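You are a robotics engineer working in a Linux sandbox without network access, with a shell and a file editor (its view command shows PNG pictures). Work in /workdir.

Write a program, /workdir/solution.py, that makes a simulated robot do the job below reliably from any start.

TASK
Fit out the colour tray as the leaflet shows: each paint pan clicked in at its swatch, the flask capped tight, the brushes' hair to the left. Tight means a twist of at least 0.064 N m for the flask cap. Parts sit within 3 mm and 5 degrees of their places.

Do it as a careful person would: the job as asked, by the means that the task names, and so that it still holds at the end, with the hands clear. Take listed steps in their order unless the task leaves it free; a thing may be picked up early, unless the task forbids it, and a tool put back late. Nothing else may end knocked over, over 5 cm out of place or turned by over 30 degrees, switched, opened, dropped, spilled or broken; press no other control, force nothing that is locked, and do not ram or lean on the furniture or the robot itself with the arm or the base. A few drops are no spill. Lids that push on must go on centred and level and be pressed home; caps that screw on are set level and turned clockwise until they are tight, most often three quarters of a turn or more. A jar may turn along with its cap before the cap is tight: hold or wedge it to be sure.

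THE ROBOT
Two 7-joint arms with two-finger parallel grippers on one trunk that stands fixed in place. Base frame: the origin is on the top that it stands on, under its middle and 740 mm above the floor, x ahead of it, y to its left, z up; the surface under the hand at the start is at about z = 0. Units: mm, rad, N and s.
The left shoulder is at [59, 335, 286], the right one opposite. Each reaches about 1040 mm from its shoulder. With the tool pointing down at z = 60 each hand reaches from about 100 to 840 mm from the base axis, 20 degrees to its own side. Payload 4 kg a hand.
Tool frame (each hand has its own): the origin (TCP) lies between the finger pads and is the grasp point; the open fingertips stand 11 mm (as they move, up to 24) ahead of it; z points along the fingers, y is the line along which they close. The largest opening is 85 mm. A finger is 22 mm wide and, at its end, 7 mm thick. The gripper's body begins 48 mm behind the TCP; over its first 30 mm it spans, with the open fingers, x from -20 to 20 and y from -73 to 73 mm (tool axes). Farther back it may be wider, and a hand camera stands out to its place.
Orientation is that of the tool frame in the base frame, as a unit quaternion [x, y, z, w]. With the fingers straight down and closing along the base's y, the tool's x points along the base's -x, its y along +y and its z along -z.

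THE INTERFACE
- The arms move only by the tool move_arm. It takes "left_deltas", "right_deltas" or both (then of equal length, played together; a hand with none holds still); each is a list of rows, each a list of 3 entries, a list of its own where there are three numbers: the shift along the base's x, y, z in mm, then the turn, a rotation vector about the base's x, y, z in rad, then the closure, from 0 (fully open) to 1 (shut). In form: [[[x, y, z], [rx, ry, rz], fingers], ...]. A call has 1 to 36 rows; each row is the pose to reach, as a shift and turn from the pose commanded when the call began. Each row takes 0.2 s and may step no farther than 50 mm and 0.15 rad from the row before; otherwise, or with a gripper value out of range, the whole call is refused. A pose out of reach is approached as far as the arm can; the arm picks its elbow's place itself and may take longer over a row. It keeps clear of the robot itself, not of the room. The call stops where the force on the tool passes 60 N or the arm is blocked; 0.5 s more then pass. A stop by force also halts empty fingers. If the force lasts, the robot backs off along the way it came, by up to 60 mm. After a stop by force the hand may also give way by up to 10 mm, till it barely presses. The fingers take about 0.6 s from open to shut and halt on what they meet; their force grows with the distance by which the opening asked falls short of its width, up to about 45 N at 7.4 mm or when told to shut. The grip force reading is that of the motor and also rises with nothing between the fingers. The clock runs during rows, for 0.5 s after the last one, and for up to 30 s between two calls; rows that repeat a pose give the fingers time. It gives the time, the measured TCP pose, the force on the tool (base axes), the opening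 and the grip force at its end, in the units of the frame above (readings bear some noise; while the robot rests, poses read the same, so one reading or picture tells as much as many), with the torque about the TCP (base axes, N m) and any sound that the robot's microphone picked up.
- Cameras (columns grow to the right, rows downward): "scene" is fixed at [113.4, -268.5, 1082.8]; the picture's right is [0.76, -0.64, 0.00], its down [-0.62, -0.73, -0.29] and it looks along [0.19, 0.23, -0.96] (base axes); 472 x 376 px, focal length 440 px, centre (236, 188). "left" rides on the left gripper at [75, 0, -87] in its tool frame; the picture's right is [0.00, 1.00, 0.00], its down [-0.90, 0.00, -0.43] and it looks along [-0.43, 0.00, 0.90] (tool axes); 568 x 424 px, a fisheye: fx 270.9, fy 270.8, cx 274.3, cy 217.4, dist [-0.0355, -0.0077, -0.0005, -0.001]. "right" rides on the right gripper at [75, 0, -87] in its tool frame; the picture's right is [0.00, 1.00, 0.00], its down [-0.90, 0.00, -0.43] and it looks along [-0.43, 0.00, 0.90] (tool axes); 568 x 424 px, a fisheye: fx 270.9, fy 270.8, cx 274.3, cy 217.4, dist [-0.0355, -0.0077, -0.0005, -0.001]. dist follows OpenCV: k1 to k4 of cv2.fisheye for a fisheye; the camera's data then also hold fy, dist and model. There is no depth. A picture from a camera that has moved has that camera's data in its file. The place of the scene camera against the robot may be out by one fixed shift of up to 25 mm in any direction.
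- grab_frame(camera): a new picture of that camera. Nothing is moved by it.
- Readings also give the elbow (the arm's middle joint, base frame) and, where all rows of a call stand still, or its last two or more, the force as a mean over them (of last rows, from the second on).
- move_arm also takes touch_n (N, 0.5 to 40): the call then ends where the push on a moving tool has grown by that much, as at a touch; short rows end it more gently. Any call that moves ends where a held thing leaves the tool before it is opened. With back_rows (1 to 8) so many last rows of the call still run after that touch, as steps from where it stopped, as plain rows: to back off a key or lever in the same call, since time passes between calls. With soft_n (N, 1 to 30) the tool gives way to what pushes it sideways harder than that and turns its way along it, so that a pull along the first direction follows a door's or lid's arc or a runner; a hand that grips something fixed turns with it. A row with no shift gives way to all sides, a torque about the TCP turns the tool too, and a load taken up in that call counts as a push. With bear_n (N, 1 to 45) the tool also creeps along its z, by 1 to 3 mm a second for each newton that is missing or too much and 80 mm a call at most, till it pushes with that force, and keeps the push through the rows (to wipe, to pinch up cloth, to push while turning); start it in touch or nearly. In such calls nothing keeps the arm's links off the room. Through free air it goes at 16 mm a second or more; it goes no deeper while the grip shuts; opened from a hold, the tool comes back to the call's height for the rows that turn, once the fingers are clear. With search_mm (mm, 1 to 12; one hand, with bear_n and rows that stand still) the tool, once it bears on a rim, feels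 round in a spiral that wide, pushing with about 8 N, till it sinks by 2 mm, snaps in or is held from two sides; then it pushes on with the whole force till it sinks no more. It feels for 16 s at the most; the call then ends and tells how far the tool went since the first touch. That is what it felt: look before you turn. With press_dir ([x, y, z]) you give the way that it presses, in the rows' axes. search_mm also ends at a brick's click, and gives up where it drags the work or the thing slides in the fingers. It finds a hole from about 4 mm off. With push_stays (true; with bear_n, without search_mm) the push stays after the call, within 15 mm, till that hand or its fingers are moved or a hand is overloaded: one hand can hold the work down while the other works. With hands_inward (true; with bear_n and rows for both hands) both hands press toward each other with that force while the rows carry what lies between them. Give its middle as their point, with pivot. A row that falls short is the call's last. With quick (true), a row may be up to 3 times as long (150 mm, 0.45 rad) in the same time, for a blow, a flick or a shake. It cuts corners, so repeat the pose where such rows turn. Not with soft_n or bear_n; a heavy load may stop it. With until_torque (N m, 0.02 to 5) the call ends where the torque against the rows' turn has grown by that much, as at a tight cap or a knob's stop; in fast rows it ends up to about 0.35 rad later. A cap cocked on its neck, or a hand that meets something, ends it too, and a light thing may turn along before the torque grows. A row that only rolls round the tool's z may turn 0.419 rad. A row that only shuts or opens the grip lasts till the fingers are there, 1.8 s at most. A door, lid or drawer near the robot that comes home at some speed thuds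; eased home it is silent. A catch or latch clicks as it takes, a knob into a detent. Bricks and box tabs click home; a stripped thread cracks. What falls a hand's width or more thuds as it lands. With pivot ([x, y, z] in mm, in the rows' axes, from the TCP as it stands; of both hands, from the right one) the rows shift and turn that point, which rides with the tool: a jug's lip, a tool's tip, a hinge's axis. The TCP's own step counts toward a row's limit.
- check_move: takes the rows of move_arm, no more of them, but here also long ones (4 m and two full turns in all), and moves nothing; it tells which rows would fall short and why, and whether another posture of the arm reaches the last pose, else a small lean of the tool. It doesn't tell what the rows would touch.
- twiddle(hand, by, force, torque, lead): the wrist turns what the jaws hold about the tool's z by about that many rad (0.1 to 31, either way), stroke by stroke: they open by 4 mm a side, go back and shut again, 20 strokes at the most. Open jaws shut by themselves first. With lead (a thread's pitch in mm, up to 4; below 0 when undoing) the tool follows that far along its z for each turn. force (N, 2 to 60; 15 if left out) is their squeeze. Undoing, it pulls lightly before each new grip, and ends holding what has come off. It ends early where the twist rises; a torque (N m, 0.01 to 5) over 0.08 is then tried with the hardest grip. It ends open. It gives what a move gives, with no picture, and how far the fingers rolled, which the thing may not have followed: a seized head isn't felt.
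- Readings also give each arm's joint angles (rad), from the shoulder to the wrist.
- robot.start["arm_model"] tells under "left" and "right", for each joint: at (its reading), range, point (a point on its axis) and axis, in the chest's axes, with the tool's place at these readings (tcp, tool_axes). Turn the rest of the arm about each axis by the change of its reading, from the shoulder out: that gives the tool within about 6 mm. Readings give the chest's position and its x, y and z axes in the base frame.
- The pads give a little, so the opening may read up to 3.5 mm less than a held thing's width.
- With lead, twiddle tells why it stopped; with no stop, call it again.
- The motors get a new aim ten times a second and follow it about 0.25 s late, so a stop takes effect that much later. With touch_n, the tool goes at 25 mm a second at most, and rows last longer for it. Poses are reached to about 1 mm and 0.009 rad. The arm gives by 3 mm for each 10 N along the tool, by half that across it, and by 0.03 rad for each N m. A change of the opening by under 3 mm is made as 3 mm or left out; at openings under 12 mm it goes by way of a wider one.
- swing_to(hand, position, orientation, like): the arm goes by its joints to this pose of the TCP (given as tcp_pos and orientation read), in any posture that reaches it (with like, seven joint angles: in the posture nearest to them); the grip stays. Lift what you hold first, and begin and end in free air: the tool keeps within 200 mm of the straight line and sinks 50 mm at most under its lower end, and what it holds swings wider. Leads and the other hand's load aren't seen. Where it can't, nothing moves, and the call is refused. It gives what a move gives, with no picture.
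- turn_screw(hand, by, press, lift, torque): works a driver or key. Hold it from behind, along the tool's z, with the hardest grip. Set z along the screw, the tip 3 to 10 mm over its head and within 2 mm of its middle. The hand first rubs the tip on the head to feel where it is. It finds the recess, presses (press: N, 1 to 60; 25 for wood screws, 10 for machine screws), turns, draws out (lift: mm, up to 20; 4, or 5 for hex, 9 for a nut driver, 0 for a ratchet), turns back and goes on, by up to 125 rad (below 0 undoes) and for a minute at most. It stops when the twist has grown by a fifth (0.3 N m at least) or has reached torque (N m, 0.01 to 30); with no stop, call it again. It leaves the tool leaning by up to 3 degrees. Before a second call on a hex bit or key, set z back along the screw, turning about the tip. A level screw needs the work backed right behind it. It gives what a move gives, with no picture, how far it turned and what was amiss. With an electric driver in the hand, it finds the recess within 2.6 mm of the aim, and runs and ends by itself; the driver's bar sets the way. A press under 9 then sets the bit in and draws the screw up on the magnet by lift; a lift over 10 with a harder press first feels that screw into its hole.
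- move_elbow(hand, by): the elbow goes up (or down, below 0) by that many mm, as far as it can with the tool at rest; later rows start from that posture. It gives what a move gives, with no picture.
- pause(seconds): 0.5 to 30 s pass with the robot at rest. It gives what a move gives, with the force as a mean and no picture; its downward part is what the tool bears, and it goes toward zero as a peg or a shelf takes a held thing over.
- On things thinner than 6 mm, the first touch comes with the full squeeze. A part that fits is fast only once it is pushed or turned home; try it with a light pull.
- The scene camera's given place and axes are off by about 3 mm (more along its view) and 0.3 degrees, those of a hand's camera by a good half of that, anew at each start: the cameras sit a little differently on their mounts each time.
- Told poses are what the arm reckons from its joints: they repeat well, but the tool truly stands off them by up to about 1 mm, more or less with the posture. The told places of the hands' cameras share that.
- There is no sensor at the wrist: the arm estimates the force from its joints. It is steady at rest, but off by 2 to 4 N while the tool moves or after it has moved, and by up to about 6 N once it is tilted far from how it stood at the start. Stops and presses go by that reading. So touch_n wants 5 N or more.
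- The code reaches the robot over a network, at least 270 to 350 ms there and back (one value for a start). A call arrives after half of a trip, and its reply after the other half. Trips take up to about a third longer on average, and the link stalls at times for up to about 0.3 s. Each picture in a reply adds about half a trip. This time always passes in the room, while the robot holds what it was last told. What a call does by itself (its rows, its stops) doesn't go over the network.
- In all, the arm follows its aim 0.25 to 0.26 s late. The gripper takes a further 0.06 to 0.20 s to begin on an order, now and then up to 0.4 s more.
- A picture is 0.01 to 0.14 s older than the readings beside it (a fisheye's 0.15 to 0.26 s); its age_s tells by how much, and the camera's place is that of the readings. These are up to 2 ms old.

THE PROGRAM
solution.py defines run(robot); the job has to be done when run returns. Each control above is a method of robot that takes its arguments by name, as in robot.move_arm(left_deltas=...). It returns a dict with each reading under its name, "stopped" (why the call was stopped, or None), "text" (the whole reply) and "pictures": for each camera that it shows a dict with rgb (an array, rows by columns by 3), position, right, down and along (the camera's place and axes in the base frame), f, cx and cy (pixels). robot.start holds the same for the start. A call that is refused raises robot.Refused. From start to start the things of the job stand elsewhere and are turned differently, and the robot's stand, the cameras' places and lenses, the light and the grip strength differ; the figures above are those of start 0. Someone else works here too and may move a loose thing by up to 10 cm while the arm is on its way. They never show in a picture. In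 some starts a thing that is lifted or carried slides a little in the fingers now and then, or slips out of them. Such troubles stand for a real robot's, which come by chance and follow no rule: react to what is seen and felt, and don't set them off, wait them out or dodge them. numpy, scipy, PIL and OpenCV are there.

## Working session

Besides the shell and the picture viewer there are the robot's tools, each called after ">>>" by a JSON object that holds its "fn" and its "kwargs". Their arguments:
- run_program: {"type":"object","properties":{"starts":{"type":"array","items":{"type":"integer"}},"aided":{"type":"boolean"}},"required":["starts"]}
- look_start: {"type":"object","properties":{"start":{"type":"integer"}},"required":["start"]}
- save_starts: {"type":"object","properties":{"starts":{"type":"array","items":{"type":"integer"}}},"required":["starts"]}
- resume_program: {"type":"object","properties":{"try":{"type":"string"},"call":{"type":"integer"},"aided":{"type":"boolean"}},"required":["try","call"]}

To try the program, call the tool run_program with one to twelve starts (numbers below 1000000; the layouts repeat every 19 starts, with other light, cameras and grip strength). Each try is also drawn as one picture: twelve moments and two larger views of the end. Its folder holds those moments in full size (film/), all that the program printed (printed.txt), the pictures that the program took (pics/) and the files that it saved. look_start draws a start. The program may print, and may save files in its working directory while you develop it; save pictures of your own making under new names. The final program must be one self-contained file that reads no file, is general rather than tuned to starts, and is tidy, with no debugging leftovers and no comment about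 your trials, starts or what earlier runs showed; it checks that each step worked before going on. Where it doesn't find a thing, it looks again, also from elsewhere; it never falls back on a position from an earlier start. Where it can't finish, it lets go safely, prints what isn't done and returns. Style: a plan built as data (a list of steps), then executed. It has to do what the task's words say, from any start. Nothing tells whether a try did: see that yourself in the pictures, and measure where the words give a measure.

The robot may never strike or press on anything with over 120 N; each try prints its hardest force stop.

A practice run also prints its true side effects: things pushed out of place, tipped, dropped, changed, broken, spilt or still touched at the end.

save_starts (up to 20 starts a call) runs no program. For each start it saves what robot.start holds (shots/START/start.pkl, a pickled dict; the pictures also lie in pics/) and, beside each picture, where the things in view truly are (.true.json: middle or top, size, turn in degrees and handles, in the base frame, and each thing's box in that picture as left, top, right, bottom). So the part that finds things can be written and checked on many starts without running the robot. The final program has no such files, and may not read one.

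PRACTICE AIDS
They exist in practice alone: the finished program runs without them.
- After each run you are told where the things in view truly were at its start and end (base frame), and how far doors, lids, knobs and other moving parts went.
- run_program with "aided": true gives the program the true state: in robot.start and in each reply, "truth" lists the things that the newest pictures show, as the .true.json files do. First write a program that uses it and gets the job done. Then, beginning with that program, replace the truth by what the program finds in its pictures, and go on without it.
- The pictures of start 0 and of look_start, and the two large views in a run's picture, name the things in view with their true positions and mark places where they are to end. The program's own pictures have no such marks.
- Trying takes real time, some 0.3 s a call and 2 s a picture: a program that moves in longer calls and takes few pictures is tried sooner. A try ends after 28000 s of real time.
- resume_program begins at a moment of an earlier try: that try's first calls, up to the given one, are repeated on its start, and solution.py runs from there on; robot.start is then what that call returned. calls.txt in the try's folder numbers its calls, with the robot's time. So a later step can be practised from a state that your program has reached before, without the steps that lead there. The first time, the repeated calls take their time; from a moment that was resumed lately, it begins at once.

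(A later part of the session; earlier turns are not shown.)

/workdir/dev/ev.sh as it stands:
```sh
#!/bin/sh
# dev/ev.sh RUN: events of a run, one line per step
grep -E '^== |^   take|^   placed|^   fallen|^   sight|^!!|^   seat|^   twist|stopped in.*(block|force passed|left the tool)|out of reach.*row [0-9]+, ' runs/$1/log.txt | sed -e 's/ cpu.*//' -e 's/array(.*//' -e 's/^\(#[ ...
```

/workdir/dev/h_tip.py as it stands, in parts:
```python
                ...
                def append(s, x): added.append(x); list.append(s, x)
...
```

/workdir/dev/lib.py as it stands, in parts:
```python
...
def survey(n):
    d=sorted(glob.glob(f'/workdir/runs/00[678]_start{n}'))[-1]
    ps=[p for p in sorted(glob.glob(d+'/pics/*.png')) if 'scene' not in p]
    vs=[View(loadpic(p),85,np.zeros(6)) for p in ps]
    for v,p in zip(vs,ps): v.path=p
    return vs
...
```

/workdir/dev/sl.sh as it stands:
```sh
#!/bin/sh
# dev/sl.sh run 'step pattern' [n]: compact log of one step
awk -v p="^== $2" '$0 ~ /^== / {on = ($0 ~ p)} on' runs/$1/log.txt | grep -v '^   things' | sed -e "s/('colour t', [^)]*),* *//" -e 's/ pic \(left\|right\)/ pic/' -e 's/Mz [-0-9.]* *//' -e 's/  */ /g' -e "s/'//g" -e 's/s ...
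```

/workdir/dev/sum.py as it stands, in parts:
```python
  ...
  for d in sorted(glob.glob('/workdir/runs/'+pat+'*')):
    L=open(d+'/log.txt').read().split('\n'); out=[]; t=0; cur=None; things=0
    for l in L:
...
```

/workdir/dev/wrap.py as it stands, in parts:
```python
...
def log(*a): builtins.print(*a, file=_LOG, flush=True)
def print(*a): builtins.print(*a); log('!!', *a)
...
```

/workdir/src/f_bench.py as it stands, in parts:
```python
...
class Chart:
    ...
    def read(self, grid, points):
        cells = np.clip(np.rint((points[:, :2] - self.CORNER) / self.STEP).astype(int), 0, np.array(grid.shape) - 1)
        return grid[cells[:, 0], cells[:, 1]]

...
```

View /workdir/runs/021_start29/film.png

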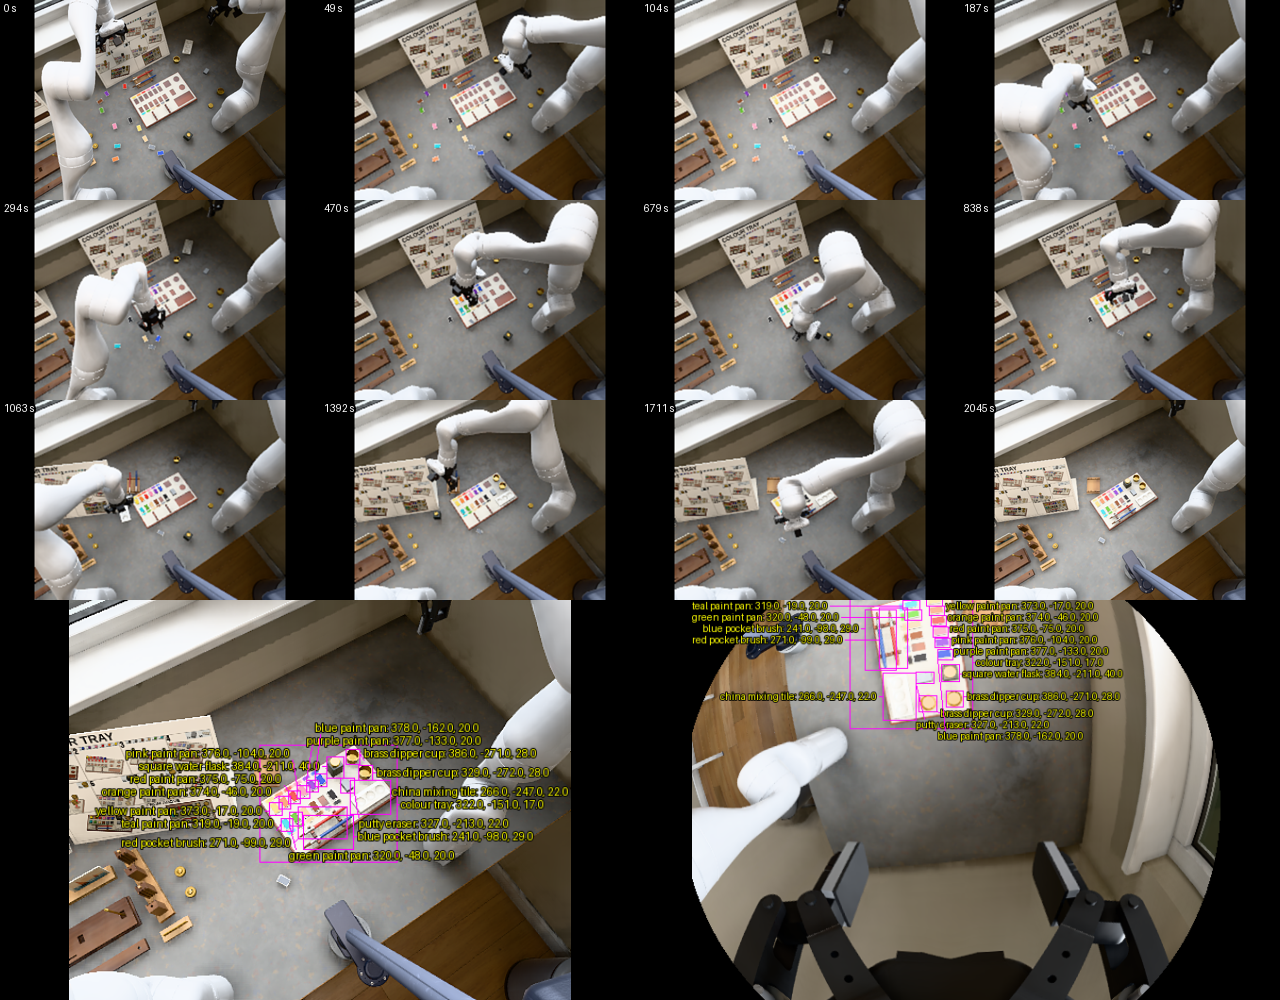

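```bash
cd /workdir && W=1500 dev/ev.sh 021_start29 | grep -E '^(grey|mixing|flask|blue b|back)' ; W=150 dev/sl.sh 021_start29 'mixing tile' | grep -v ' pic \| [lr] [3-8] \[.*w 8[45]' | cut -c1-190 | head -70
```

```text
grey pan  take [144 37. ] 135 (19, 30) q0.95 18 right w 30 lean 0 direct  sh 0.74,  !! grey pan: test drop  fallen 5 views at [285 -64. 55] ([250 -30 19. ] 95.3, (19, 30), 11, 0.54, tilt 0)  take [250 -30 19. ] 95 (25, 36) q0.78R 4 right w 36 lean 0 staged  fallen 5 views at [180. -40. ] ([180 -39 1. ] 116.5, (19, 30), 11, 0.83, tilt 0)  take [180 -39 1. ] 116 (25, 36) q1.05R 4 right w 25 lean 0 staged  fallen 5 views at [180. -40. ] ([180 -40 0] 116.5, (19, 30), 11, 0.85, tilt 0)  take [180 -40 0] 116 (25, 36) q1.06R 4 right w 25 lean 0 staged  fallen 5 views at [180. -40. ] ([179 -40 0] 116.5, (19, 30), 11, 0.85, tilt 0)  take [179 -40 0] 116 (25, 36) q1.07R 4 right w 25 lean 0 staged  fallen 5 views at [180. -40. ] ([179 -39 0] 116.5, (19, 30), 11, 0.81, tilt 0)  take [179 -39 0] 116 (25, 36) q1.03R 4 right w 25 lean 0 staged  fallen 5 views at [180. -40. ] ([180 -39 0] 116.5, (19, 30), 11, 0.84, tilt 0)  take [180 -39 0] 116 (25, 36) q1.06R 4 right w 25 lean 0 staged  fallen 5 views at [180. -40. ] ([179 -40 0] 116.5, (19, 30), 11, 0.85, tilt 0)  take [179 -40 0] 116 (25, 36) q1.07R 4 right w 25 lean 0 staged  fallen 5 views at [180. -40. ] ([180 -39 0] 116.5, (19, 30), 11, 0.85, tilt 0)  take [180 -39 0] 116 (25, 36) q1.06R 4 right w 25 lean 0 staged  fallen 5 views at [180. -40. ] ([179 -40 1. ] 116.5, (19, 30), 11, 0.87, tilt 0)  take [179 -40 1. ] 116 (25, 36) q1.09R 4 right w 25 lean 0 staged  fallen 5 views at [180. -40. ] ([179 -40 1. ] 116.5, (19, 30), 11, 0.83, t
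mixing tile  take [ 532. -456 ] 132 (100, 48) q0.99 2 right w 48 lean 0 staged  sh 0.98,   take [340. 100. ] -150 (100, 48) q1.04 2 left w 48 lean 0 direct  sh 0.47,  !! mixing tile: the fingers did not close on it  fallen 5 views at [339 101 9] ([343 97 0] 22.9, (100, 48), 15, 0.59, tilt 0)  take [343 97 0] 22 (106, 54) q0.83R 4 left w 54 lean 0 staged !! mixing tile: the fingers met something on the way down  fallen 5 views at [344 96 10] ([350 87 0] 13.1, (100, 48), 15, 0.63, tilt 0)  take [350 87 0] 13 (106, 54) q0.87R 4 left w 54 lean 0 staged !! mixing tile: the fingers met something on the way down  fallen 5 views at [351 86. 11. ] ([359 75. 0] 0.0, (100, 48), 15, 0.74, tilt 0)  take [359 74 ] -0 (100, 48) q0.84 4 left w 48 lean 0 direct  sh 0.73,  !! mixing tile: the fingers did not close on it  fallen 5 views at [362 67 8] ([373 63 0] 163.6, (100, 48), 15, 0.82, tilt 0)  take [373 64 ] -16 (100, 48) q1.07 5 left w 48 lean 0 direct  sh 0.82,   seat True above -0.6 
back cup  take [ 490 -345 ] 0 (37.5,) q1.04 21 right w 37 lean 0 direct  sh 0.38,  !! back cup: test drop  fallen 5 views at [ 429 -299 56] None  take [ 195 -431 ] 0 (37.5,) q1.02 16 right w 37 lean -23 staged  sh 0.80,   take [ 340. -440. ] 0 (37.5,) q0.99 2 right w 37 lean 0 direct  sh 0.97,   seat True above 0.2 
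flask  take [ 92 -140 ] 15 (34, 34) q0.95 31 right w 34 lean -36 staged  sh 0.32,  !! flask: test drop  fallen 5 views at [153 5 67] ([154. -69 0] -73.3, (42, 34), 34, 0.54, tilt 0)  take [154. -69 0] -73 (48, 40) q0.79R 4 right w 48 lean 0 staged  fallen 5 views at [160. 120. ] ([157 127 0] -60.0, (42, 34), 34, 0.60, tilt 0)  take [157 127 0] -60 (48, 40) q0.84R 4 right w 40 lean 0 staged  fallen 5 views at [160. 120. ] ([160 119 0] -60.0, (42, 34), 34, 0.59, tilt 0)  take [160 119 0] -60 (48, 40) q0.84R 4 right w 40 lean 0 staged  fallen 5 views at [160. 120. ] ([160 120 0] -60.0, (42, 34), 34, 0.62, tilt 0)  take [161. 119 ] -59 (42, 34) q0.70 4 right w 34 lean 36 staged  sh 0.67,   fallen 5 views at [380. 100. ] ([374 102 0] 60.0, (34, 34), 42, 0.59, tilt 0)  take [375 102 ] 60 (34, 34) q0.83 4 right w 34 lean 0 direct  sh 0.66,   seat True above -0.0 
flask cap  take [ 161 -342 ] 0 (25.5,) q1.18 28 right w 25 lean -30 staged  sh 0.92,  !! flask cap: test drop  fallen 5 views at [ 272. -393 64] ([ 257 -375 2. ] 0.0, (25.5,), 13, 0.90, tilt 0)  take [ 257 -374 ] 0 (25.5,) q0.78 3 right w 25 lean -16 staged  sh 0.98,   take [ 340. -400. ] 0 (25.5,) q1.04 2 right w 25 lean 0 direct  sh 0.90,   twist 0.510  seat True above 3.1 
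blue brush  take [489 -78 11] -31 (150, 9) q1.08 15 right w 9 lean 0 direct  sh 0.83,  !! blue brush: test drop  fallen 5 views at [245 -98 82] ([270 -91 34. ] -90.0, (150, 9), 9, 0.70, tilt 0)  take [270 -91 34. ] -90 (156, 15) q0.93R 4 right w 15 lean 0 staged  fallen 5 views at [160. 100. ] ([162 100 1. ] -61.2, (150, 9), 9, 0.75, tilt 0)  take [161. 99 ] -60 (150, 9) q1.12 5 right w 9 lean 0 direct  sh 0.89,   seat True above -1.0 
grey pan  take [190 -36 ] 110 (19, 30) q0.95 28 right w 30 lean 0 direct  sh 0.99,  !! grey pan: the fingers met something on the way down  fallen 5 views at [191 -35 15. ] ([190 -36 1. ] 116.5, (19, 30), 11, 0.77, tilt 0)  take [190 -36 1. ] 116 (25, 36) q1.00R 4 right w 25 lean 0 staged  fallen 5 views at [200. 60. ] ([200 59 1. ] 116.5, (19, 30), 11, 0.79, tilt 0)  take [200 59 1. ] 116 (25, 36) q1.01R 4 right w 36 lean 0 staged  fallen 5 views at [200. 60. ] ([200 62 0] 116.5, (19, 30), 11, 0.85, tilt 0)  take [200 62 0] 116 (25, 36) q1.07R 4 right w 36 lean 0 staged  fallen 5 views at [200. 60. ] ([200 60 1. ] 116.5, (19, 30), 11, 0.80, tilt 0)  take [200 60 1. ] 116 (25, 36) q1.02R 4 right w 36 lean 0 staged  fallen 5 views at [200. 60. ] ([200 59 1. ] 116.5, (19, 30), 11, 0.80, tilt 0)  take [200 59 1. ] 116 (25, 36) q1.02R 4 right w 36 lean 0 staged  fallen 5 views at [200. 60. ] ([200 62 1. ] 116.5, (19, 30), 11, 0.77, tilt 0)  take [200 62 1. ] 116 (25, 36) q1.00R 4 right w 36 lean 0 staged  fallen 5 views at [200. 60. ] ([200 59 1. ] 116.5, (19, 30), 11, 0.85, tilt 0)  take [200 59 1. ] 116 (25, 36) q1.07R 4 right w 36 lean 0 staged  fallen 5 views at [200. 60. ] ([200 60 0] 116.5, (19, 30), 11, 0.84, tilt 0)  take [200 60 0] 116 (25, 36) q1.06R 4 right w 36 lean 0 staged  fallen 5 views at [200. 60. ] ([200 60 1. ] 116.5, (19,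 30), 11, 0.84, tilt 0)  take [200 60 1. ] 116 (25, 36) q1.05R 4 right w 36 lean 0 staged  fallen 5 views at [200. 60. ] ([200 60 1. ] 116.5
== mixing tile cpu 187
 take [ 532. -456.2 0. ] 132.8 (100, 48) q0.99 2 right w 48 lean 0 staged
#589 892.7 r 14 [ 531.7 -456.7 53.6] [-47.6 -0.2] w 63.6 F [-0.2 2.5 -0.6] q [ -6 42 13 97 -13 42 158]
 sight ([ 532.3 -455.6 0. ] 132.8, share 0.98, array([-13., -11., 25.]))
#591 895.0 r 2 {touch_n: 12} [ 531.7 -456.3 28.3] [-47.1 -0.3] w 63.6 F [-1. 1.3 0.3] q [ -9 44 8 97 -10 38 156]
#592 897.1 r 1 [ 532.4 -455.4 28.4] [-47.1 -0.3] w 47.9 F [-1.2 1.9 -0.3] q [ -9 44 8 97 -10 38 156]
#594 904.3 r 27 [339.6 100. 48.5] [30.1 0.1] w 47.9 F [-0.1 1.1 -2.2] q [ 52 45 -6 91 6 44 148]
#595 905.9 r 1 {touch_n: 6} [339.8 99.9 36.7] [30.1 0.3] w 47.9 F [-0.9 1.4 -1.7] row 1: touch q [ 52 46 -6 91 6 42 147]
#596 907.5 r 1 {touch_n: 12} [339.6 100.1 31.5] [30. -0.4] w 47.9 F [ 0.3 -1.3 1.5] row 1: touch q [ 52 46 -6 92 7 41 147]
#597 908.9 r 2 [340.2 99.5 67.2] [30. 0.2] w 59.2 F [ 0.2 0.6 -1. ] q [ 51 43 -7 90 7 46 147]
#599 913.9 r 18 [ 369.2 -329.9 519.1] [-26.7 0.1] w 59.2 F [-1.2 1.5 0. ] q [ 10 2 12 64 0 112 154]
 take [340. 100. 0.] -150.0 (100, 48) q1.04 2 left w 48 lean 0 direct
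#601 918.6 l 18 [340.1 100.4 53.3] [-150. 0.1] w 63.9 F [-0.4 -1.4 0.8] q [ 30 32 -11 121 14 27 -83]
 sight ([339.8 100.8 0. ] -150.0, share 0.47, array([ 2., -1., 0.]))
#603 920.9 l 2 {touch_n: 12} [340.2 100.9 30.3] [-149.7 1. ] w 63.9 F [-2.2 1.7 4.6] q [ 33 35 -8 122 15 22 -85]
#604 922.5 l 1 [340.6 98.5 30.5] [-149.5 0.6] w 50.3 F [-3.3 -1.5 4.6] q [ 32 35 -9 123 15 21 -85]
#605 923.7 l 1 [339.1 101.7 29.3] [-149.7 0.7] w 64.4 F [-3.3 1.6 3.8] q [ 32 35 -9 122 15 22 -85]
!! mixing tile: the fingers did not close on it
#606 924.9 l 2 [339.5 100.8 109.6] [-150. 0.1] w 64.4 F [-0.5 -1.1 -0.3] q [ 26 25 -16 118 11 37 -81]
 tray True share 1.00 seen 0.66 dz 0.7
 fallen 5 views at [339.3 101.8 9.3] ([343.6 97.6 0.1] 22.9, (100, 48), 15, 0.59, tilt 0)
 take [343.6 97.6 0.1] 22.9 (106, 54) q0.83R 4 left w 54 lean 0 staged
#623 967.4 l 11 [343.2 97.3 53.2] [-156.9 0.2] w 70.4 F [-0.9 -0.8 -0.6] q [ 25 33 -19 120 22 28 -84]
#624 969.6 l 2 {touch_n: 12} [344.2 96.8 30.4] [-156.8 0.6] w 70.4 F [-0.7 -0.4 1.4] row 2: touch q [ 27 36 -15 121 24 23 -86]
!! mixing tile: the fingers met something on the way down
#625 970.8 l 2 [343.6 97.7 110.3] [-157.4 -0.3] w 70.4 F [ 0.1 -0.5 -0.2] q [ 20 26 -24 117 16 39 -78]
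 tray True share 0.99 seen 0.80 dz 0.8
 fallen 5 views at [344.5 96.6 10.4] ([350.5 87.3 0.1] 13.1, (100, 48), 15, 0.63, tilt 0)
 take [350.5 87.3 0.1] 13.1 (106, 54) q0.87R 4 left w 54 lean 0 staged
#642 1011.8 l 11 [349.4 87.7 53.4] [-166.7 0.1] w 70.4 F [-0.8 -0.5 -0.5] q [ 23 35 -22 118 25 30 -77]
#643 1014.0 l 2 {touch_n: 12} [351.1 86.2 31. ] [-166.8 0.8] w 70.4 F [-1.8 -0.8 1.5] row 2: touch q [ 26 37 -19 119 27 25 -79]
!! mixing tile: the fingers met something on the way down
#644 1015.2 l 2 [350.6 87.2 109.5] [-167.3 -0.1] w 70.4 F [-0.6 -1.3 -1.1] q [ 19 28 -27 114 19 40 -71]
 tray True share 0.98 seen 0.94 dz 0.4
 fallen 5 views at [351.4 86. 11. ] ([359.1 75. 0.1] 0.0, (100, 48), 15, 0.74, tilt 0)
 take [359.5 74.6 0. ] -0.8 (100, 48) q0.84 4 left w 48 lean 0 direct
#661 1054.3 l 12 [359.2 75.2 53.2] [-180.8 0.3] w 64.4 F [-1.4 -1.3 -0.1] q [ 19 37 -29 115 32 33 -70]
 sight ([362.8 68.3 0. ] -7.5, share 0.73, array([-2., 1., 25.]))
#663 1056.7 l 2 {touch_n: 12} [362.7 67.7 29. ] [-187.5 0.6] w 64.4 F [-1.9 -2.7 1.6] q [ 21 41 -27 114 36 32 -67]
#664 1058.3 l 1 [363.2 67.2 29.3] [-187.3 0.1] w 52.4 F [-1.8 -3.5 3.5] q [ 21 41 -28 114 36 32 -67]
#665 1059.5 l 1 [362.5 67.9 28.6] [-187.3 -0.1] w 64.4 F [-1.1 -2. 1.5] q [ 21 41 -28 114 35 32 -67]
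!! mixing tile: the fingers did not close on it
#666 1060.7 l 2 [362.7 67.9 109.6] [-187.5 -0.1] w 64.4 F [ 0. -0.8 0.2] q [ 14 33 -37 110 27 45 -60]
#667 1062.5 l move_elbow0 {hand: left, by: 150} [362.7 67.9 109.5] [-187.5 -0.4] w 64.4 F [-1.1 -1.7 0.1] [left hand out of reach, approached as far a
 tray True share 0.98 seen 0.88 dz 0.5
 fallen 5 views at [362.5 67.9 8.6] ([373.6 63.7 0.1] 163.6, (100, 48), 15, 0.82, tilt 0)
 take [373.2 64.1 0. ] -16.8 (100, 48) q1.07 5 left w 48 lean 0 direct
#684 1102.9 l 7 [373.2 64.2 53.5] [-196.6 -0.2] w 64.4 F [-0.6 -2.4 0.1] q [ 27 37 -17 111 19 33 -41]
 sight ([373. 64.2 0. ] -16.7, share 0.82, array([-3., -2., 25.]))
#686 1105.2 l 2 {touch_n: 12} [372.7 64.8 28.3] [-196.6 -0.2] w 64.4 F [ 0.4 -1.9 -0.5] q [ 28 40 -15 112 20 30 -42]
#687 1107.1 l 1 [372.8 64.7 28.4] [-197. 0.2] w 48.5 F [-0.9 -1.7 -0.2] q [ 29 39 -15 112 20 29 -42]
#689 1111.9 l 18 [ 265.5 -244.4 67.3] [-91.3 -0.3] w 48.5 F [-0.1 -1.4 -1.7] q [ 75 53 11 67 -10 59 -152]
 tray True share 0.71 seen 0.53 dz 0.4
 held [ 0.3 0. 28.4] -> [ 0.3 0. 28.4] part at [ 265.5 -244.2 38.9] -91.3 tray [ 329.5 -152.7 0. ] -91.4
#691 1115.6 l 2 {touch_n: 7} [ 267.3 -245.4 45.6] [-91.3 -0.1] w 48.5 F [ 0.1 -0.5 -1.6] row 2: touch q [ 74 55 10 67 -9 57 -152]
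#692 1124.6 l 3 {bear_n: 10, search_mm: 3.5} [ 265.8 -247. 41.8] [-89.2 1. ] w 47.9 F [-4.1 -0.7 0.6] row 3: it sank and bears again, or is held from 
#693 1126.2 l 2 [ 268.2 -246.3 77.2] [-89.4 0.9] w 59.7 F [-1. 0. -0.9] q [ 77 53 13 65 -8 61 -155]
 seat True above -0.6
```

```bash
cd /workdir && cat > dev/pics.py <<'E'
# dev/pics.py RUN n n n ...: montage of the pictures taken at these logged call numbers
import sys,glob,re,os,cv2,numpy as np
d='/workdir/runs/'+sys.argv[1]; ps=[p for p in sorted(glob.glob(d+'/pics/*.png')) if not os.path.basename(p).startswith('000')]
ns=[int(m[1]) for m in re.finditer(r'^#(\d+) pic',open(d+'/log.txt').read(),re.M)]
ims=[]
for a in sys.argv[2:]:
    k=int(np.argmin(np.abs(np.array(ns)-int(a)))); im=cv2.imread(ps[k]); cv2.putText(im,str(ns[k]),(5,20),0,.7,(0,255,255),2); ims.append(im)
c=3 if len(ims)>4 or len(ims)==3 else min(2,len(ims))
while len(ims)%c: ims.append(ims[0]*0)
cv2.imwrite('/workdir/v/a.png',np.vstack([np.hstack(ims[k:k+c]) for k in range(0,len(ims),c)]))
E
python dev/pics.py 021_start29 117 560 575 602 612 685; ls runs/021_start29/film
```

```text
00_0s.png
01_49s.png
02_104s.png
03_187s.png
04_294s.png
05_470s.png
06_679s.png
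07_838s.png
08_1063s.png
09_1392s.png
10_1711s.png
11_2045s.png
```

View /workdir/v/a.png

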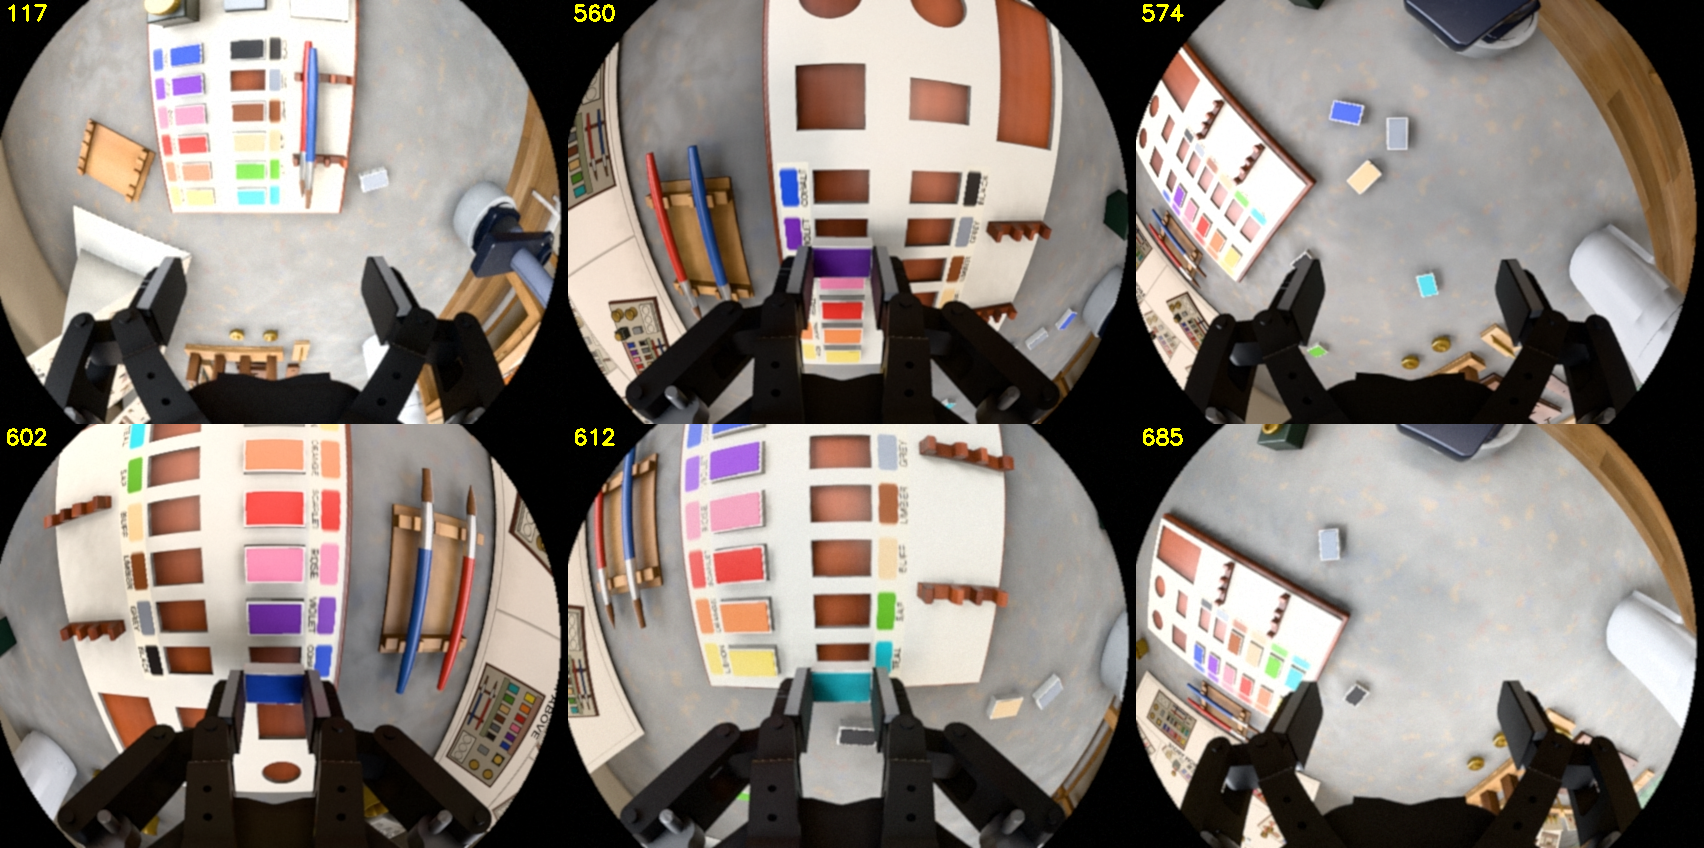

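```bash
cd /workdir && sed -i "s#ps=\[p for p in sorted(glob.glob(d+'/pics/\*.png'))#ps=[p for p in sorted(glob.glob(d+'/pics/*.png'),key=lambda p:int(os.path.basename(p).split('_')[0]))#" dev/pics.py dev/lib.py && python dev/pics.py 021_start29 117 585 590 602 612 685
```

```text
(no output)
```

View /workdir/v/a.png

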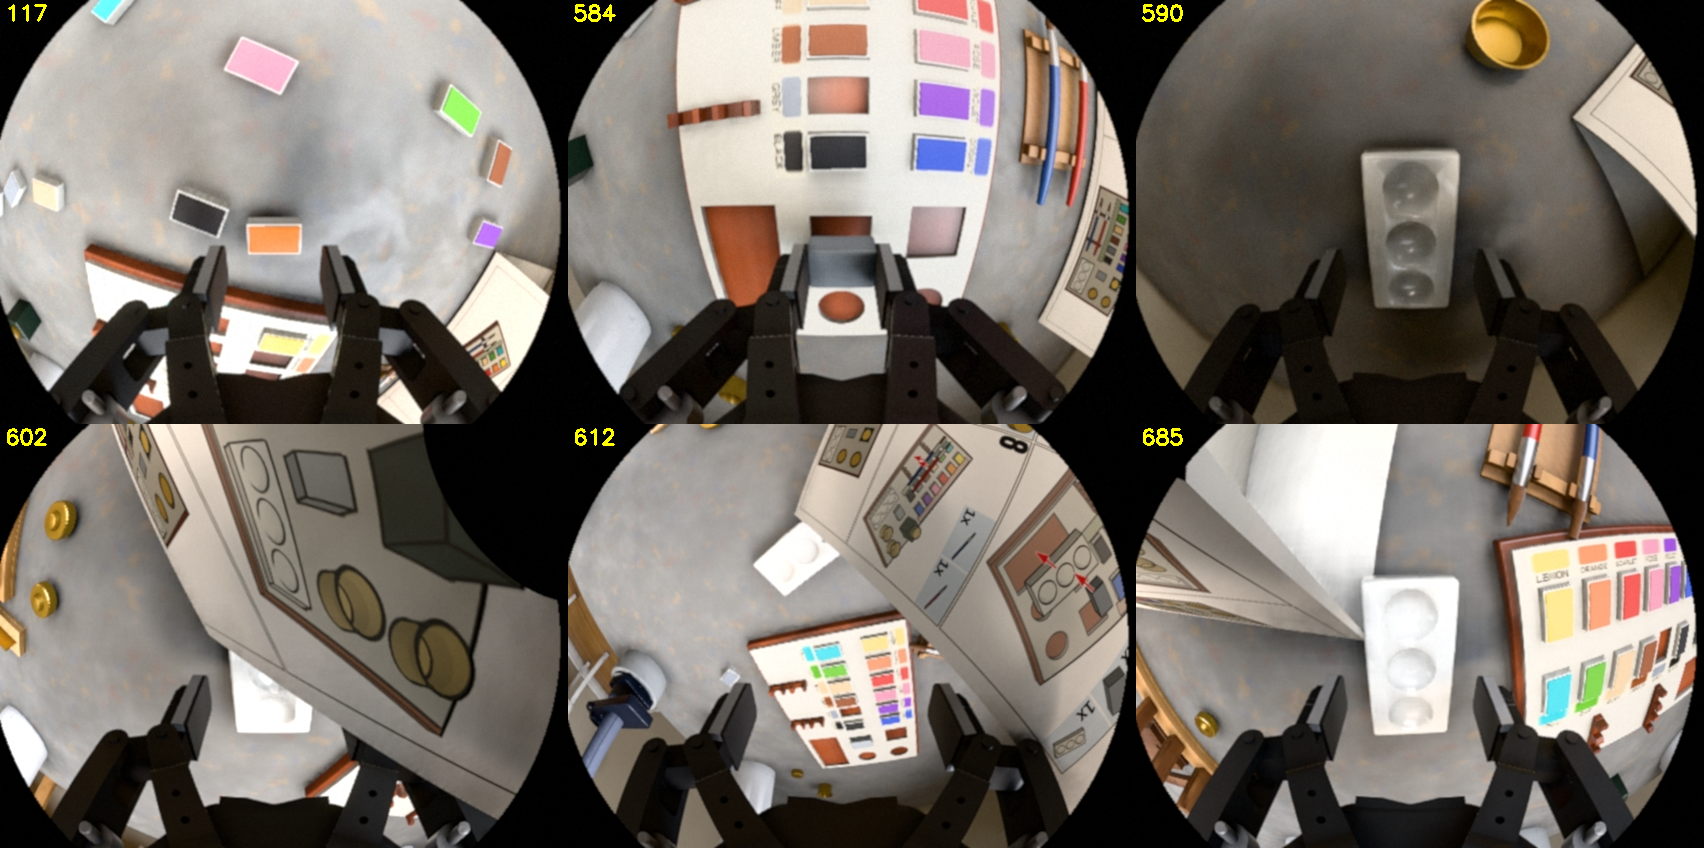

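```bash
cd /workdir && cat dev/t24.py; cat dev/t19.py; sed -n 1,60p runs/021_start29/log.txt | cut -c1-170 | grep -v pic
```

```text
exec(open('dev/lib.py').read())
cv2.setNumThreads(1)
ims=[]
sets=[(r[4:],[p['view'] for p in run_pics(r) if p['step'] is None],views_of(int(r[9:]))[1]) for r in ('015_start0','015_start4','016_start12','016_start5')]+[(str(n),*views_of(n)) for n in (1,2,7,10,9,13,15,16)]
for name,vs,tray in sets:
    B=Bench(); B.tray=tray; B.plan=make_plan(list(PAINTS)); B.take_in(vs); t=time.process_time()
    B.draw_chart(vs); C=B.chart; t=time.process_time()-t
    x,y=np.meshgrid(np.arange(-400,900,5.),np.arange(-900,900,5.),indexing='ij'); P=np.dstack([x,y,0*x]); rgb=0; W=1e-9
    for v in vs: px=v.pixels(P); d=np.linalg.norm(P-v.place,axis=2); w=v.shows(px)*(300/d)**4; rgb=rgb+w[...,None]*v.sample(px)/v.grey; W=W+w
    a=np.clip(rgb/W[...,None]*130,0,255).astype(np.uint8)[...,::-1].copy()
    for m,c in ((C.to_clutter>0,(0,255,0)),(C.to_tall>0,(0,0,255))): cv2.drawContours(a,cv2.findContours(m.astype(np.uint8),cv2.RETR_LIST,cv2.CHAIN_APPROX_NONE)[0],-1,c,1)
    o=a[::-1,::-1][20:-30,20:-10].copy(); cv2.putText(o,name+' %.1f'%t,(5,15),0,.5,(0,255,255),1); ims.append(o)
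mont(ims,4,'v/b.png',1.3)
exec(open('dev/lib.py').read())
cv2.setNumThreads(1)
class Fake:
    def __init__(s):
        s.start={}
        for side,y,q in (('left',278,0),('right',-278,0)):
            s.start.update({side+'_tcp_pos':[355,y,240],side+'_orientation':tool_turn(math.pi,0).as_quat(),side+'_joint angles':[0]*7,side+'_gripper_width':85,side+'_elbow':[200,330*np.sign(y),680]})
    def put(s,**kw):
        side=[k for k in kw if k.endswith('_deltas')][0].split('_')[0]; d,r,g=kw[side+'_deltas'][-1]; st=s.start
        st[side+'_tcp_pos']=np.array(st[side+'_tcp_pos'])+d; st[side+'_orientation']=(Rot.from_rotvec(r)*Rot.from_quat(st[side+'_orientation'])).as_quat()
        st[side+'_gripper_width']=85*(1-g)
        A=Arm(s,side); st[side+'_joint angles']=[0]*6+[A.outward*(math.pi-A.polar(A.pose)[3])]; st['stopped']=None; st['text']=''; s.rows+=len(kw[side+'_deltas'])+4
        return st
    rows=0
    move_arm=put
    def check_move(s,**kw): return {'text':''}
    def move_elbow(s,**kw): return s.start
_f=Arm.follow
def follow(A,route,opening=None):
    r=max(B.risk(A,p,hand_balls(p,opening or A.opening)) for p in route)
    if r>2.5: out.append('RISK%.1f@%s'%(r,max(route,key=lambda p:B.risk(A,p,hand_balls(p,opening or A.opening))).place.astype(int)))
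    _f(A,route,opening)
Arm.follow=follow
_r=Arm.route
def route(A,g,h,vias=()):
    if len(vias): out.append('via')
    return _r(A,g,h,vias)
Arm.route=route
for n in map(int,sys.argv[1:]):
    vs,tray=views_of(n); F=Fake(); J=Job(F); B=J.bench; B.tray=tray; B.plan=make_plan(B.read_swatches(vs)); t0=time.process_time(); B.take_in(vs); B.draw_chart(vs); J.arm=J.arms[1]
    out=[]; t1=time.process_time()
    for step in B.plan:
        for k in range(4):
            th=B.things().get(step)
            if th is None: out.append(step.name+' MISSING'); break
            try: hold,direct,rt=J.choose(step,th,[],DETOUR*(k+1))
            except Mishap as m: out.append(f'{step.name} {m}'); break
            A=J.arm; tool=th.pose*hold.tool; aw=B.awkwardness(A,tool,hold.opening,B.blocks(but=th)); A.follow(rt,hold.opening); A.move([tool],hold.width); B.forget(th); J.hold=hold; J.held=hold.tool.inverse(); J.taken=th
            tag='%s%s(%d,%d)%s'%(step.name[:6],'?' if th.doubtful else '',*th.pose.place[:2],A.side[0])+(' %d°'%(-hold.lean/DEG) if hold.lean else '')+(' aw%.1f'%aw if aw>1.5 else '')
            if direct:
                c=J.ranked(J.ways_home(A,step,B.blocks()),A,step,hold,A.pose)[0][0]; J.carry_over_well(step); step.done=True; J.hold=None
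                if aw>1.5 or c>6 or th.doubtful or k or (A.side=='right')==(step.kind is PAN): out.append(tag+(' home%.1f'%c if c>6 else ''))
                break
            J.set_down(step); out.append(tag+'->(%d,%d)'%tuple(B.sightings[-1].pose.place[:2]))
    print(n,'%.0fs+%.0fs rows %d'%(t1-t0,time.process_time()-t1,F.rows),' | '.join(out),flush=True)
#2 3.4 l 12  [369.5 330.3 519.9] [36.6  0.1] w 85.2 F [ 0.6 -1.6 -0.2] Mz -0.43   q [ 12   2  14  64   0 113 144]
#3 check right hand would fall short: row 12, 13, 14, 15, 16 (row 12: joint 6, 7 at its end (1 is at the shoulder); short by 2.0 mm and 1.274 rad; another posture of the 
#4 check right hand would fall short: row 12, 13, 14, 15, 16 (row 12: joint 6, 7 at its end (1 is at the shoulder); short by 2.0 mm and 1.274 rad; another posture of the 
   vias [array([427., -27., 284.,  27.,   0.])]
#5 check right hand would fall short: row 12, 13, 14, 15, 16 (row 12: joint 6, 7 at its end (1 is at the shoulder); short by 2.0 mm and 1.274 rad; another posture of the 
   vias [array([240., -10., 284., 325.,   0.])]
#6 check right hand would fall short: row 11, 12, 13, 14, 15, 16 (row 11: joint 6, 7 at its end (1 is at the shoulder); short by 3.0 mm and 1.466 rad; another posture of 
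   vias [array([240., -19., 284., 325.,   0.])]
#7 check right hand would fall short: row 11, 12, 13, 14, 15 (row 11: joint 6, 7 at its end (1 is at the shoulder); short by 2.0 mm and 1.379 rad; another posture of the 
#8 check right hand would fall short: row 22, 23, 24, 25, 26, 27, 28, 29, 30 (row 22: joint 6, 7 at its end (1 is at the shoulder); short by 1.0 mm and 1.431 rad; another
#9 check right hand would fall short: row 22, 23, 24, 25, 26, 27, 28, 29, 30 (row 22: joint 6, 7 at its end (1 is at the shoulder); short by 1.0 mm and 1.431 rad; another
   vias [array([427., -27., 284.,  27.,   0.])]
#10 check right hand would fall short: row 23, 24, 25, 26, 27, 28, 29, 30, 31 (row 23: joint 6, 7 at its end (1 is at the shoulder); short by 1.0 mm and 1.431 rad; anothe
   vias [array([227.,   3., 284., 277., -10.])]
#11 check right hand would fall short: row 22, 23, 24, 25, 26, 27, 28, 29, 30 (row 22: joint 6, 7 at its end (1 is at the shoulder); short by 1.0 mm and 1.466 rad; anothe
   vias [array([240.,   3., 284., 277., -10.])]
#12 check right hand would fall short: row 22, 23, 24, 25, 26, 27, 28, 29, 30, 31 (row 22: joint 6, 7 at its end (1 is at the shoulder); short by 1.0 mm and 1.501 rad; an
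#13 check right hand would fall short: row 12, 13, 14, 15, 16, 17, 18, 19 (row 12: joint 6, 7 at its end (1 is at the shoulder); short by 13.0 mm and 1.955 rad; another p
#14 check right hand would fall short: row 12, 13, 14, 15, 16, 17, 18, 19 (row 12: joint 6, 7 at its end (1 is at the shoulder); short by 13.0 mm and 1.955 rad; another p
   vias [array([427., -27., 284.,  27.,   0.])]
#15 check right hand would fall short: row 12, 13, 14, 15, 16, 17, 18, 19 (row 12: joint 6, 7 at its end (1 is at the shoulder); short by 13.0 mm and 1.955 rad; another p
   vias [array([366., -27., 284.,  27.,   0.])]
#16 check right hand would fall short: row 13, 14, 15, 16, 17, 18, 19, 20 (row 13: joint 6, 7 at its end (1 is at the shoulder); short by 12.0 mm and 1.868 rad; another p
   vias [array([427.,  20., 284., 310.,  25.])]
#17 check right hand would fall short: row 11, 12, 13, 14, 15, 16, 17, 18, 19, 20 (row 11: joint 6, 7 at its end (1 is at the shoulder); short by 15.0 mm and 2.217 rad; a
#18 check right hand would fall short: row 11, 12, 13, 14, 15, 16, 17, 18, 19 (row 11: joint 6, 7 at its end (1 is at the shoulder); short by 11.0 mm and 2.112 rad; anoth
#19 check right hand would fall short: row 11, 12, 13, 14, 15, 16, 17, 18, 19 (row 11: joint 6, 7 at its end (1 is at the shoulder); short by 11.0 mm and 2.112 rad; anoth
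   vias [array([300., -27., 284.,  27.,   0.])]
#20 check right hand would fall short: row 13, 14, 15, 16, 17, 18, 19, 20, 21 (row 13: joint 6, 7 at its end (1 is at the shoulder); short by 8.0 mm and 1.937 rad; anothe
   vias [array([300., -27., 394.,  27.,   0.])]
#21 check right hand would fall short: row 13, 14, 15, 16, 17, 18, 19, 20, 21 (row 13: joint 6, 7 at its end (1 is at the shoulder); short by 9.0 mm and 2.007 rad; anothe
   vias [array([240.,  11., 284., 255.,   0.])]
#22 check right hand would fall short: row 12, 13, 14, 15, 16, 17, 18, 19, 20 (row 12: joint 6, 7 at its end (1 is at the shoulder); short by 5.0 mm and 1.623 rad; anothe
#23 check right hand would fall short: row 22, 23, 24 (row 22: joint 6, 7 at its end (1 is at the shoulder); short by 5.0 mm and 1.71 rad; another posture of the arm reac
#24 check right hand would fall short: row 22, 23, 24 (row 22: joint 6, 7 at its end (1 is at the shoulder); short by 5.0 mm and 1.71 rad; another posture of the arm reac
   vias [array([427., -27., 284.,  27.,   0.])]
#25 check right hand would fall short: row 23, 24, 25 (row 23: joint 6, 7 at its end (1 is at the shoulder); short by 5.0 mm and 1.71 rad; another posture of the arm reac
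   vias [array([246.,  10., 284., 180.,  10.])]
#26 check right hand would fall short: row 22, 23, 24, 25 (row 22: joint 6, 7 at its end (1 is at the shoulder); short by 5.0 mm and 1.798 rad; another posture of the arm
   vias [array([240.,  10., 284., 180.,  10.])]
#27 check right hand would fall short: row 22, 23, 24, 25 (row 22: joint 6, 7 at its end (1 is at the shoulder); short by 5.0 mm and 1.78 rad; another posture of the arm 
#28 check right hand would fall short: row 12, 13, 14, 15, 16, 17, 18, 19 (row 12: joint 6, 7 at its end (1 is at the shoulder); short by 6.0 mm and 1.745 rad; another po
#29 check right hand would fall short: row 12, 13, 14, 15, 16, 17, 18, 19 (row 12: joint 6, 7 at its end (1 is at the shoulder); short by 6.0 mm and 1.745 rad; another po
   vias [array([427., -27., 284.,  27.,   0.])]
#30 check right hand would fall short: row 12, 13, 14, 15, 16, 17, 18, 19 (row 12: joint 6, 7 at its end (1 is at the shoulder); short by 6.0 mm and 1.745 rad; another po
   vias [array([412., -27., 284.,  27.,   0.])]
#31 check right hand would fall short: row 12, 13, 14, 15, 16, 17, 18, 19 (row 12: joint 6, 7 at its end (1 is at the shoulder); short by 5.0 mm and 1.728 rad; another po
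   vias [array([427.,   3., 284., 327.,   5.])]
#32 check right hand would fall short: row 11, 12, 13, 14, 15, 16, 17, 18 (row 11: joint 6, 7 at its end (1 is at the shoulder); short by 6.0 mm and 1.937 rad; another po
#33 check right hand would fall short: row 12, 13, 14, 15, 16, 17, 18 (row 12: joint 6, 7 at its end (1 is at the shoulder); short by 10.0 mm and 1.676 rad; another postu
#34 check right hand would fall short: row 12, 13, 14, 15, 16, 17, 18 (row 12: joint 6, 7 at its end (1 is at the shoulder); short by 10.0 mm and 1.676 rad; another postu
   vias [array([427., -27., 284.,  27.,   0.])]
#35 check right hand would fall short: row 13, 14, 15, 16, 17, 18, 19 (row 13: joint 6, 7 at its end (1 is at the shoulder); short by 10.0 mm and 1.676 rad; another postu
   vias [array([365., -27., 284.,  27.,   0.])]
#36 check right hand would fall short: row 13, 14, 15, 16, 17, 18, 19 (row 13: joint 6, 7 at its end (1 is at the shoulder); short by 9.0 mm and 1.588 rad; another postur
   vias [array([427.,  -2., 284., 337.,  25.])]
#37 check right hand would fall short: row 12, 13, 14, 15, 16, 17, 18, 19 (row 12: joint 6, 7 at its end (1 is at the shoulder); short by 11.0 mm and 1.972 rad; another p
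#38 check right hand would fall short: row 12, 13, 14, 15, 16, 17, 18, 19, 20, 21, 24, 25 (row 12: joint 6, 7 at its end (1 is at the shoulder); short by 16.0 mm and 2.16
#39 check right hand would fall short: row 12, 13, 14, 15, 16, 17, 18, 19, 20, 21, 24, 25 (row 12: joint 6, 7 at its end (1 is at the shoulder); short by 16.0 mm and 2.16
   vias [array([375., -27., 284.,  27.,   0.])]
```

```bash
cd /workdir && grep -v 'check\|vias' runs/021_start29/log.txt | head -32 | cut -c1-170 | grep -v pic; python - <<'E'
import pickle,glob,numpy as np
np.set_printoptions(precision=0,suppress=True,linewidth=200)
for n in list(range(19)):
    s=pickle.load(open(f'/workdir/shots/{n}/start.pkl','rb'))
    print(n,np.degrees(s['left_joint angles']),np.array(s['left_tcp_pos']),np.degrees(s['right_joint angles']),np.array(s['right_tcp_pos']))
for n in (1000,1001,1002,1017):
    s=pickle.load(open(f'/workdir/shots/{n}/start.pkl','rb'))
    print(n,n%19,np.degrees(s['left_joint angles']),np.array(s['left_tcp_pos']),np.degrees(s['right_joint angles']),np.array(s['right_tcp_pos']))
E
```

```text
#2 3.4 l 12  [369.5 330.3 519.9] [36.6  0.1] w 85.2 F [ 0.6 -1.6 -0.2] Mz -0.43   q [ 12   2  14  64   0 113 144]
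#54 43.3 r 12  [ 390.  -329.9  199.9] [-269.8   10.1] w 85.2 F [0.1 0.8 1.4] Mz 0.02   q [  21   11   14  116    8   53 -102]
#57 49.5 r 23  [ 300.1 -329.5  200. ] [-90.2 -15.2] w 85.2 F [-0.7  2.2 -1.2] Mz -0.04   q [ 10   2  -7 128  17  55  59]
#60 52.4 r 7  [ 436.1 -193.3  219.8] [-130.1    9.9] w 85.2 F [-0.3  0.4 -1.8] Mz -0.03   q [ 10  12  -5 110  -5  48  36]
   tray True share 0.98 seen 0.88 dz -0.9
#63 57.1 r 9  [ 369.2 -330.8  520.5] [-145.7    0.3] w 85.2 F [-1.2  0.4  0.1] Mz -0.03   q [  1   2   2  64   0 112  34]
#65 59.8 l 8  [296.6 371.8 240.3] [45.  -0.1] w 85.2 F [ 0.5 -1.1  0.8] Mz -0.12   q [  8  -5  16 124   1  60 142]
#68 62.5 l 6  [296.8 371.  240.1] [80.1 -9.9] w 85.2 F [ 1.2 -1.6  1.4] Mz -0.29   q [  8  -6   5 126  12  58  90]
#71 65.9 l 9  [289.4 137.2 189.8] [30.  24.7] w 85.2 F [-0.6 -1.6 -0.2] Mz -0.13   q [ 16  18  -4 114 -19  64 139]
   tray True share 1.00 seen 0.94 dz -3.1
#74 68.9 l 6  [253.2 100.3 189.9] [55.   0.4] w 85.2 F [-0.2 -1.9  0.6] Mz -0.09   q [ 62   7  14 122  -2  49  79]
   tray True share 0.99 seen 0.67 dz -2.3
#77 73.7 l 15  [355.6 278.1 239.6] [-189.8    9.9] w 85.2 F [-0.2 -1.4  0.5] Mz -0.4   q [ 41  -4  30 124   2  49  -2]
   tray True share 0.95 seen 0.81 dz -2.9
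   things yellow  259,41 q86/4; orange  190,214 q95/4; red pan 506,-11 q98/3; pink pa 334,141 q84/5; purple  519,92 q80/2; blue pa 96,16 q91/3; teal pa 240,177 q102/4; gr
   mounts [array([ 0.9, -0.3, -1. ,  0.1, -0.3,  2. ]), array([ 0.6, -0.7, -3.2,  2.5,  0.9,  0.6])] [ 329.8 -149.5    0. ] -91.8
== yellow pan cpu 33
   take [259.4  41.7   0. ] 75.8 (19, 30) q0.86 4 left w 30 lean 0 direct
#80 86.8 l 16  [259.5  41.8  52.8] [75.6 -0.3] w 46.4 F [ 0.5 -0.5  0.1] Mz -0.29   q [ 60  30   6 124  -7  25  56]
   sight ('[259.7  41.6   0. ] 77.2', 'share 0.94', array([34., 43., 25.]))
#82 89.0 l 2 {'touch_n': 12} [259.6  41.8  30.3] [76.9  0. ] w 46.4 F [ 0.2 -0.9 -0.4] Mz -0.32   q [ 58  34   5 124  -8  21  56]
#83 91.0 l 1  [259.6  41.7  30.7] [76.9  0. ] w 30.4 F [-0.1 -0.4  2.1] Mz -0.35   q [ 59  34   5 124  -8  21  56]
#85 93.7 l 8  [388.6 -19.3  69.1] [88.4  0.2] w 30.4 F [-0.5 -1.2  1.4] Mz -0.16   q [53 39 10 98 -9 42 53]
0 [ -8.  14. -37.  90.   8.  79. 150.] [418. 191. 329.] [-34.  34. -76.  84.  32.  87. 140.] [ 478. -260.  320.]
1 [-37.  34. -70.  97.  33.  73. 140.] [468. 278. 242.] [ -1.  20. -40.  83.  13.  81. 141.] [ 438. -139.  327.]
2 [  32.   16.   65.  103.  -15.   71. -143.] [409. 447. 276.] [ 48.  22.   1.  76.  -0.  82. 133.] [376.  16. 321.]
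3 [-31.  28. -62.  87.  25.  80. 146.] [477. 261. 295.] [  1.  23. -38.  88.  14.  75. 139.] [ 442. -127.  284.]
4 [ 11.  35. -31.  64.  17.  85. 142.] [536.  92. 302.] [  30.   26.   61.   97.  -24.   72. -143.] [ 469. -416.  250.]
5 [ -1.  13. -30.  86.   6.  83. 151.] [421. 184. 347.] [-30.  34. -68.  89.  32.  78. 139.] [ 486. -244.  266.]
6 [-33.  34. -69.  93.  33.  76. 139.] [477. 261. 256.] [  6.  23. -33.  89.  13.  72. 139.] [ 445. -116.  267.]
7 [-36.  33. -69.  95.  32.  74. 141.] [470. 274. 251.] [-23.  30. -58.  85.  26.  79. 143.] [ 492. -230.  282.]
8 [-16.  11. -39.  98.   7.  73. 155.] [401. 225. 300.] [  8.  22. -32.  81.  12.  80. 140.] [ 447. -109.  314.]
9 [ -9.  15. -38.  94.  10.  74. 149.] [419. 190. 298.] [-27.  27. -53.  95.  23.  69. 149.] [ 473. -266.  243.]
10 [ 22.  38. -22.  51.  13.  93. 141.] [542.  37. 327.] [   3.    8.   34.   93.   -5.   81. -148.] [ 390. -490.  340.]
11 [ -4.  15. -34.  95.   9.  72. 149.] [421. 185. 289.] [-27.  31. -63.  85.  28.  81. 142.] [ 488. -238.  292.]
12 [ -3.  17. -36.  85.  10.  82. 146.] [430. 163. 338.] [-42.  32. -68.  88.  30.  80. 152.] [ 487. -331.  285.]
13 [-41.  34. -76.  94.  34.  79. 140.] [462. 288. 271.] [ 10.  25. -29.  90.  13.  68. 138.] [ 448. -105.  243.]
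14 [  6.  17. -29.  81.   8.  84. 145.] [437. 142. 345.] [-10.  18. -46.  88.  13.  80. 144.] [ 426. -171.  323.]
15 [ -3.  19. -38.  90.  12.  75. 144.] [433. 156. 298.] [-41.  34. -82.  87.  34.  88. 140.] [ 463. -284.  322.]
16 [-38.  28. -63.  99.  27.  70. 148.] [457. 295. 244.] [ -6.  19. -43.  87.  13.  79. 142.] [ 432. -157.  318.]
17 [ -5.  15. -33.  96.   9.  72. 150.] [419. 191. 285.] [ -7.  19. -44.  87.  13.  80. 143.] [ 430. -161.  321.]
18 [ -3.  22. -40.  95.  15.  69. 140.] [433. 154. 257.] [-45.  44. -88.  99.  45.  82. 130.] [ 453. -300.  242.]
1000 12 [ -5.  33. -41.  81.  22.  74. 142.] [518. 166. 248.] [-36.  34. -80.  81.  34.  92. 139.] [ 474. -266.  345.]
1001 13 [ -8.  16. -39.  89.  10.  79. 147.] [424. 178. 324.] [  1.  22. -39.  85.  14.  78. 139.] [ 442. -125.  306.]
1002 14 [ -9.  19. -42.  98.  14.  68. 144.] [423. 181. 257.] [-25.  31. -59.  90.  28.  74. 142.] [ 488. -239.  255.]
1017 10 [ 21.  37. -22.  55.  13.  89. 142.] [542.  46. 310.] [  54.   21.   95.   98.  -21.   84. -136.] [ 394. -422.  333.]
```

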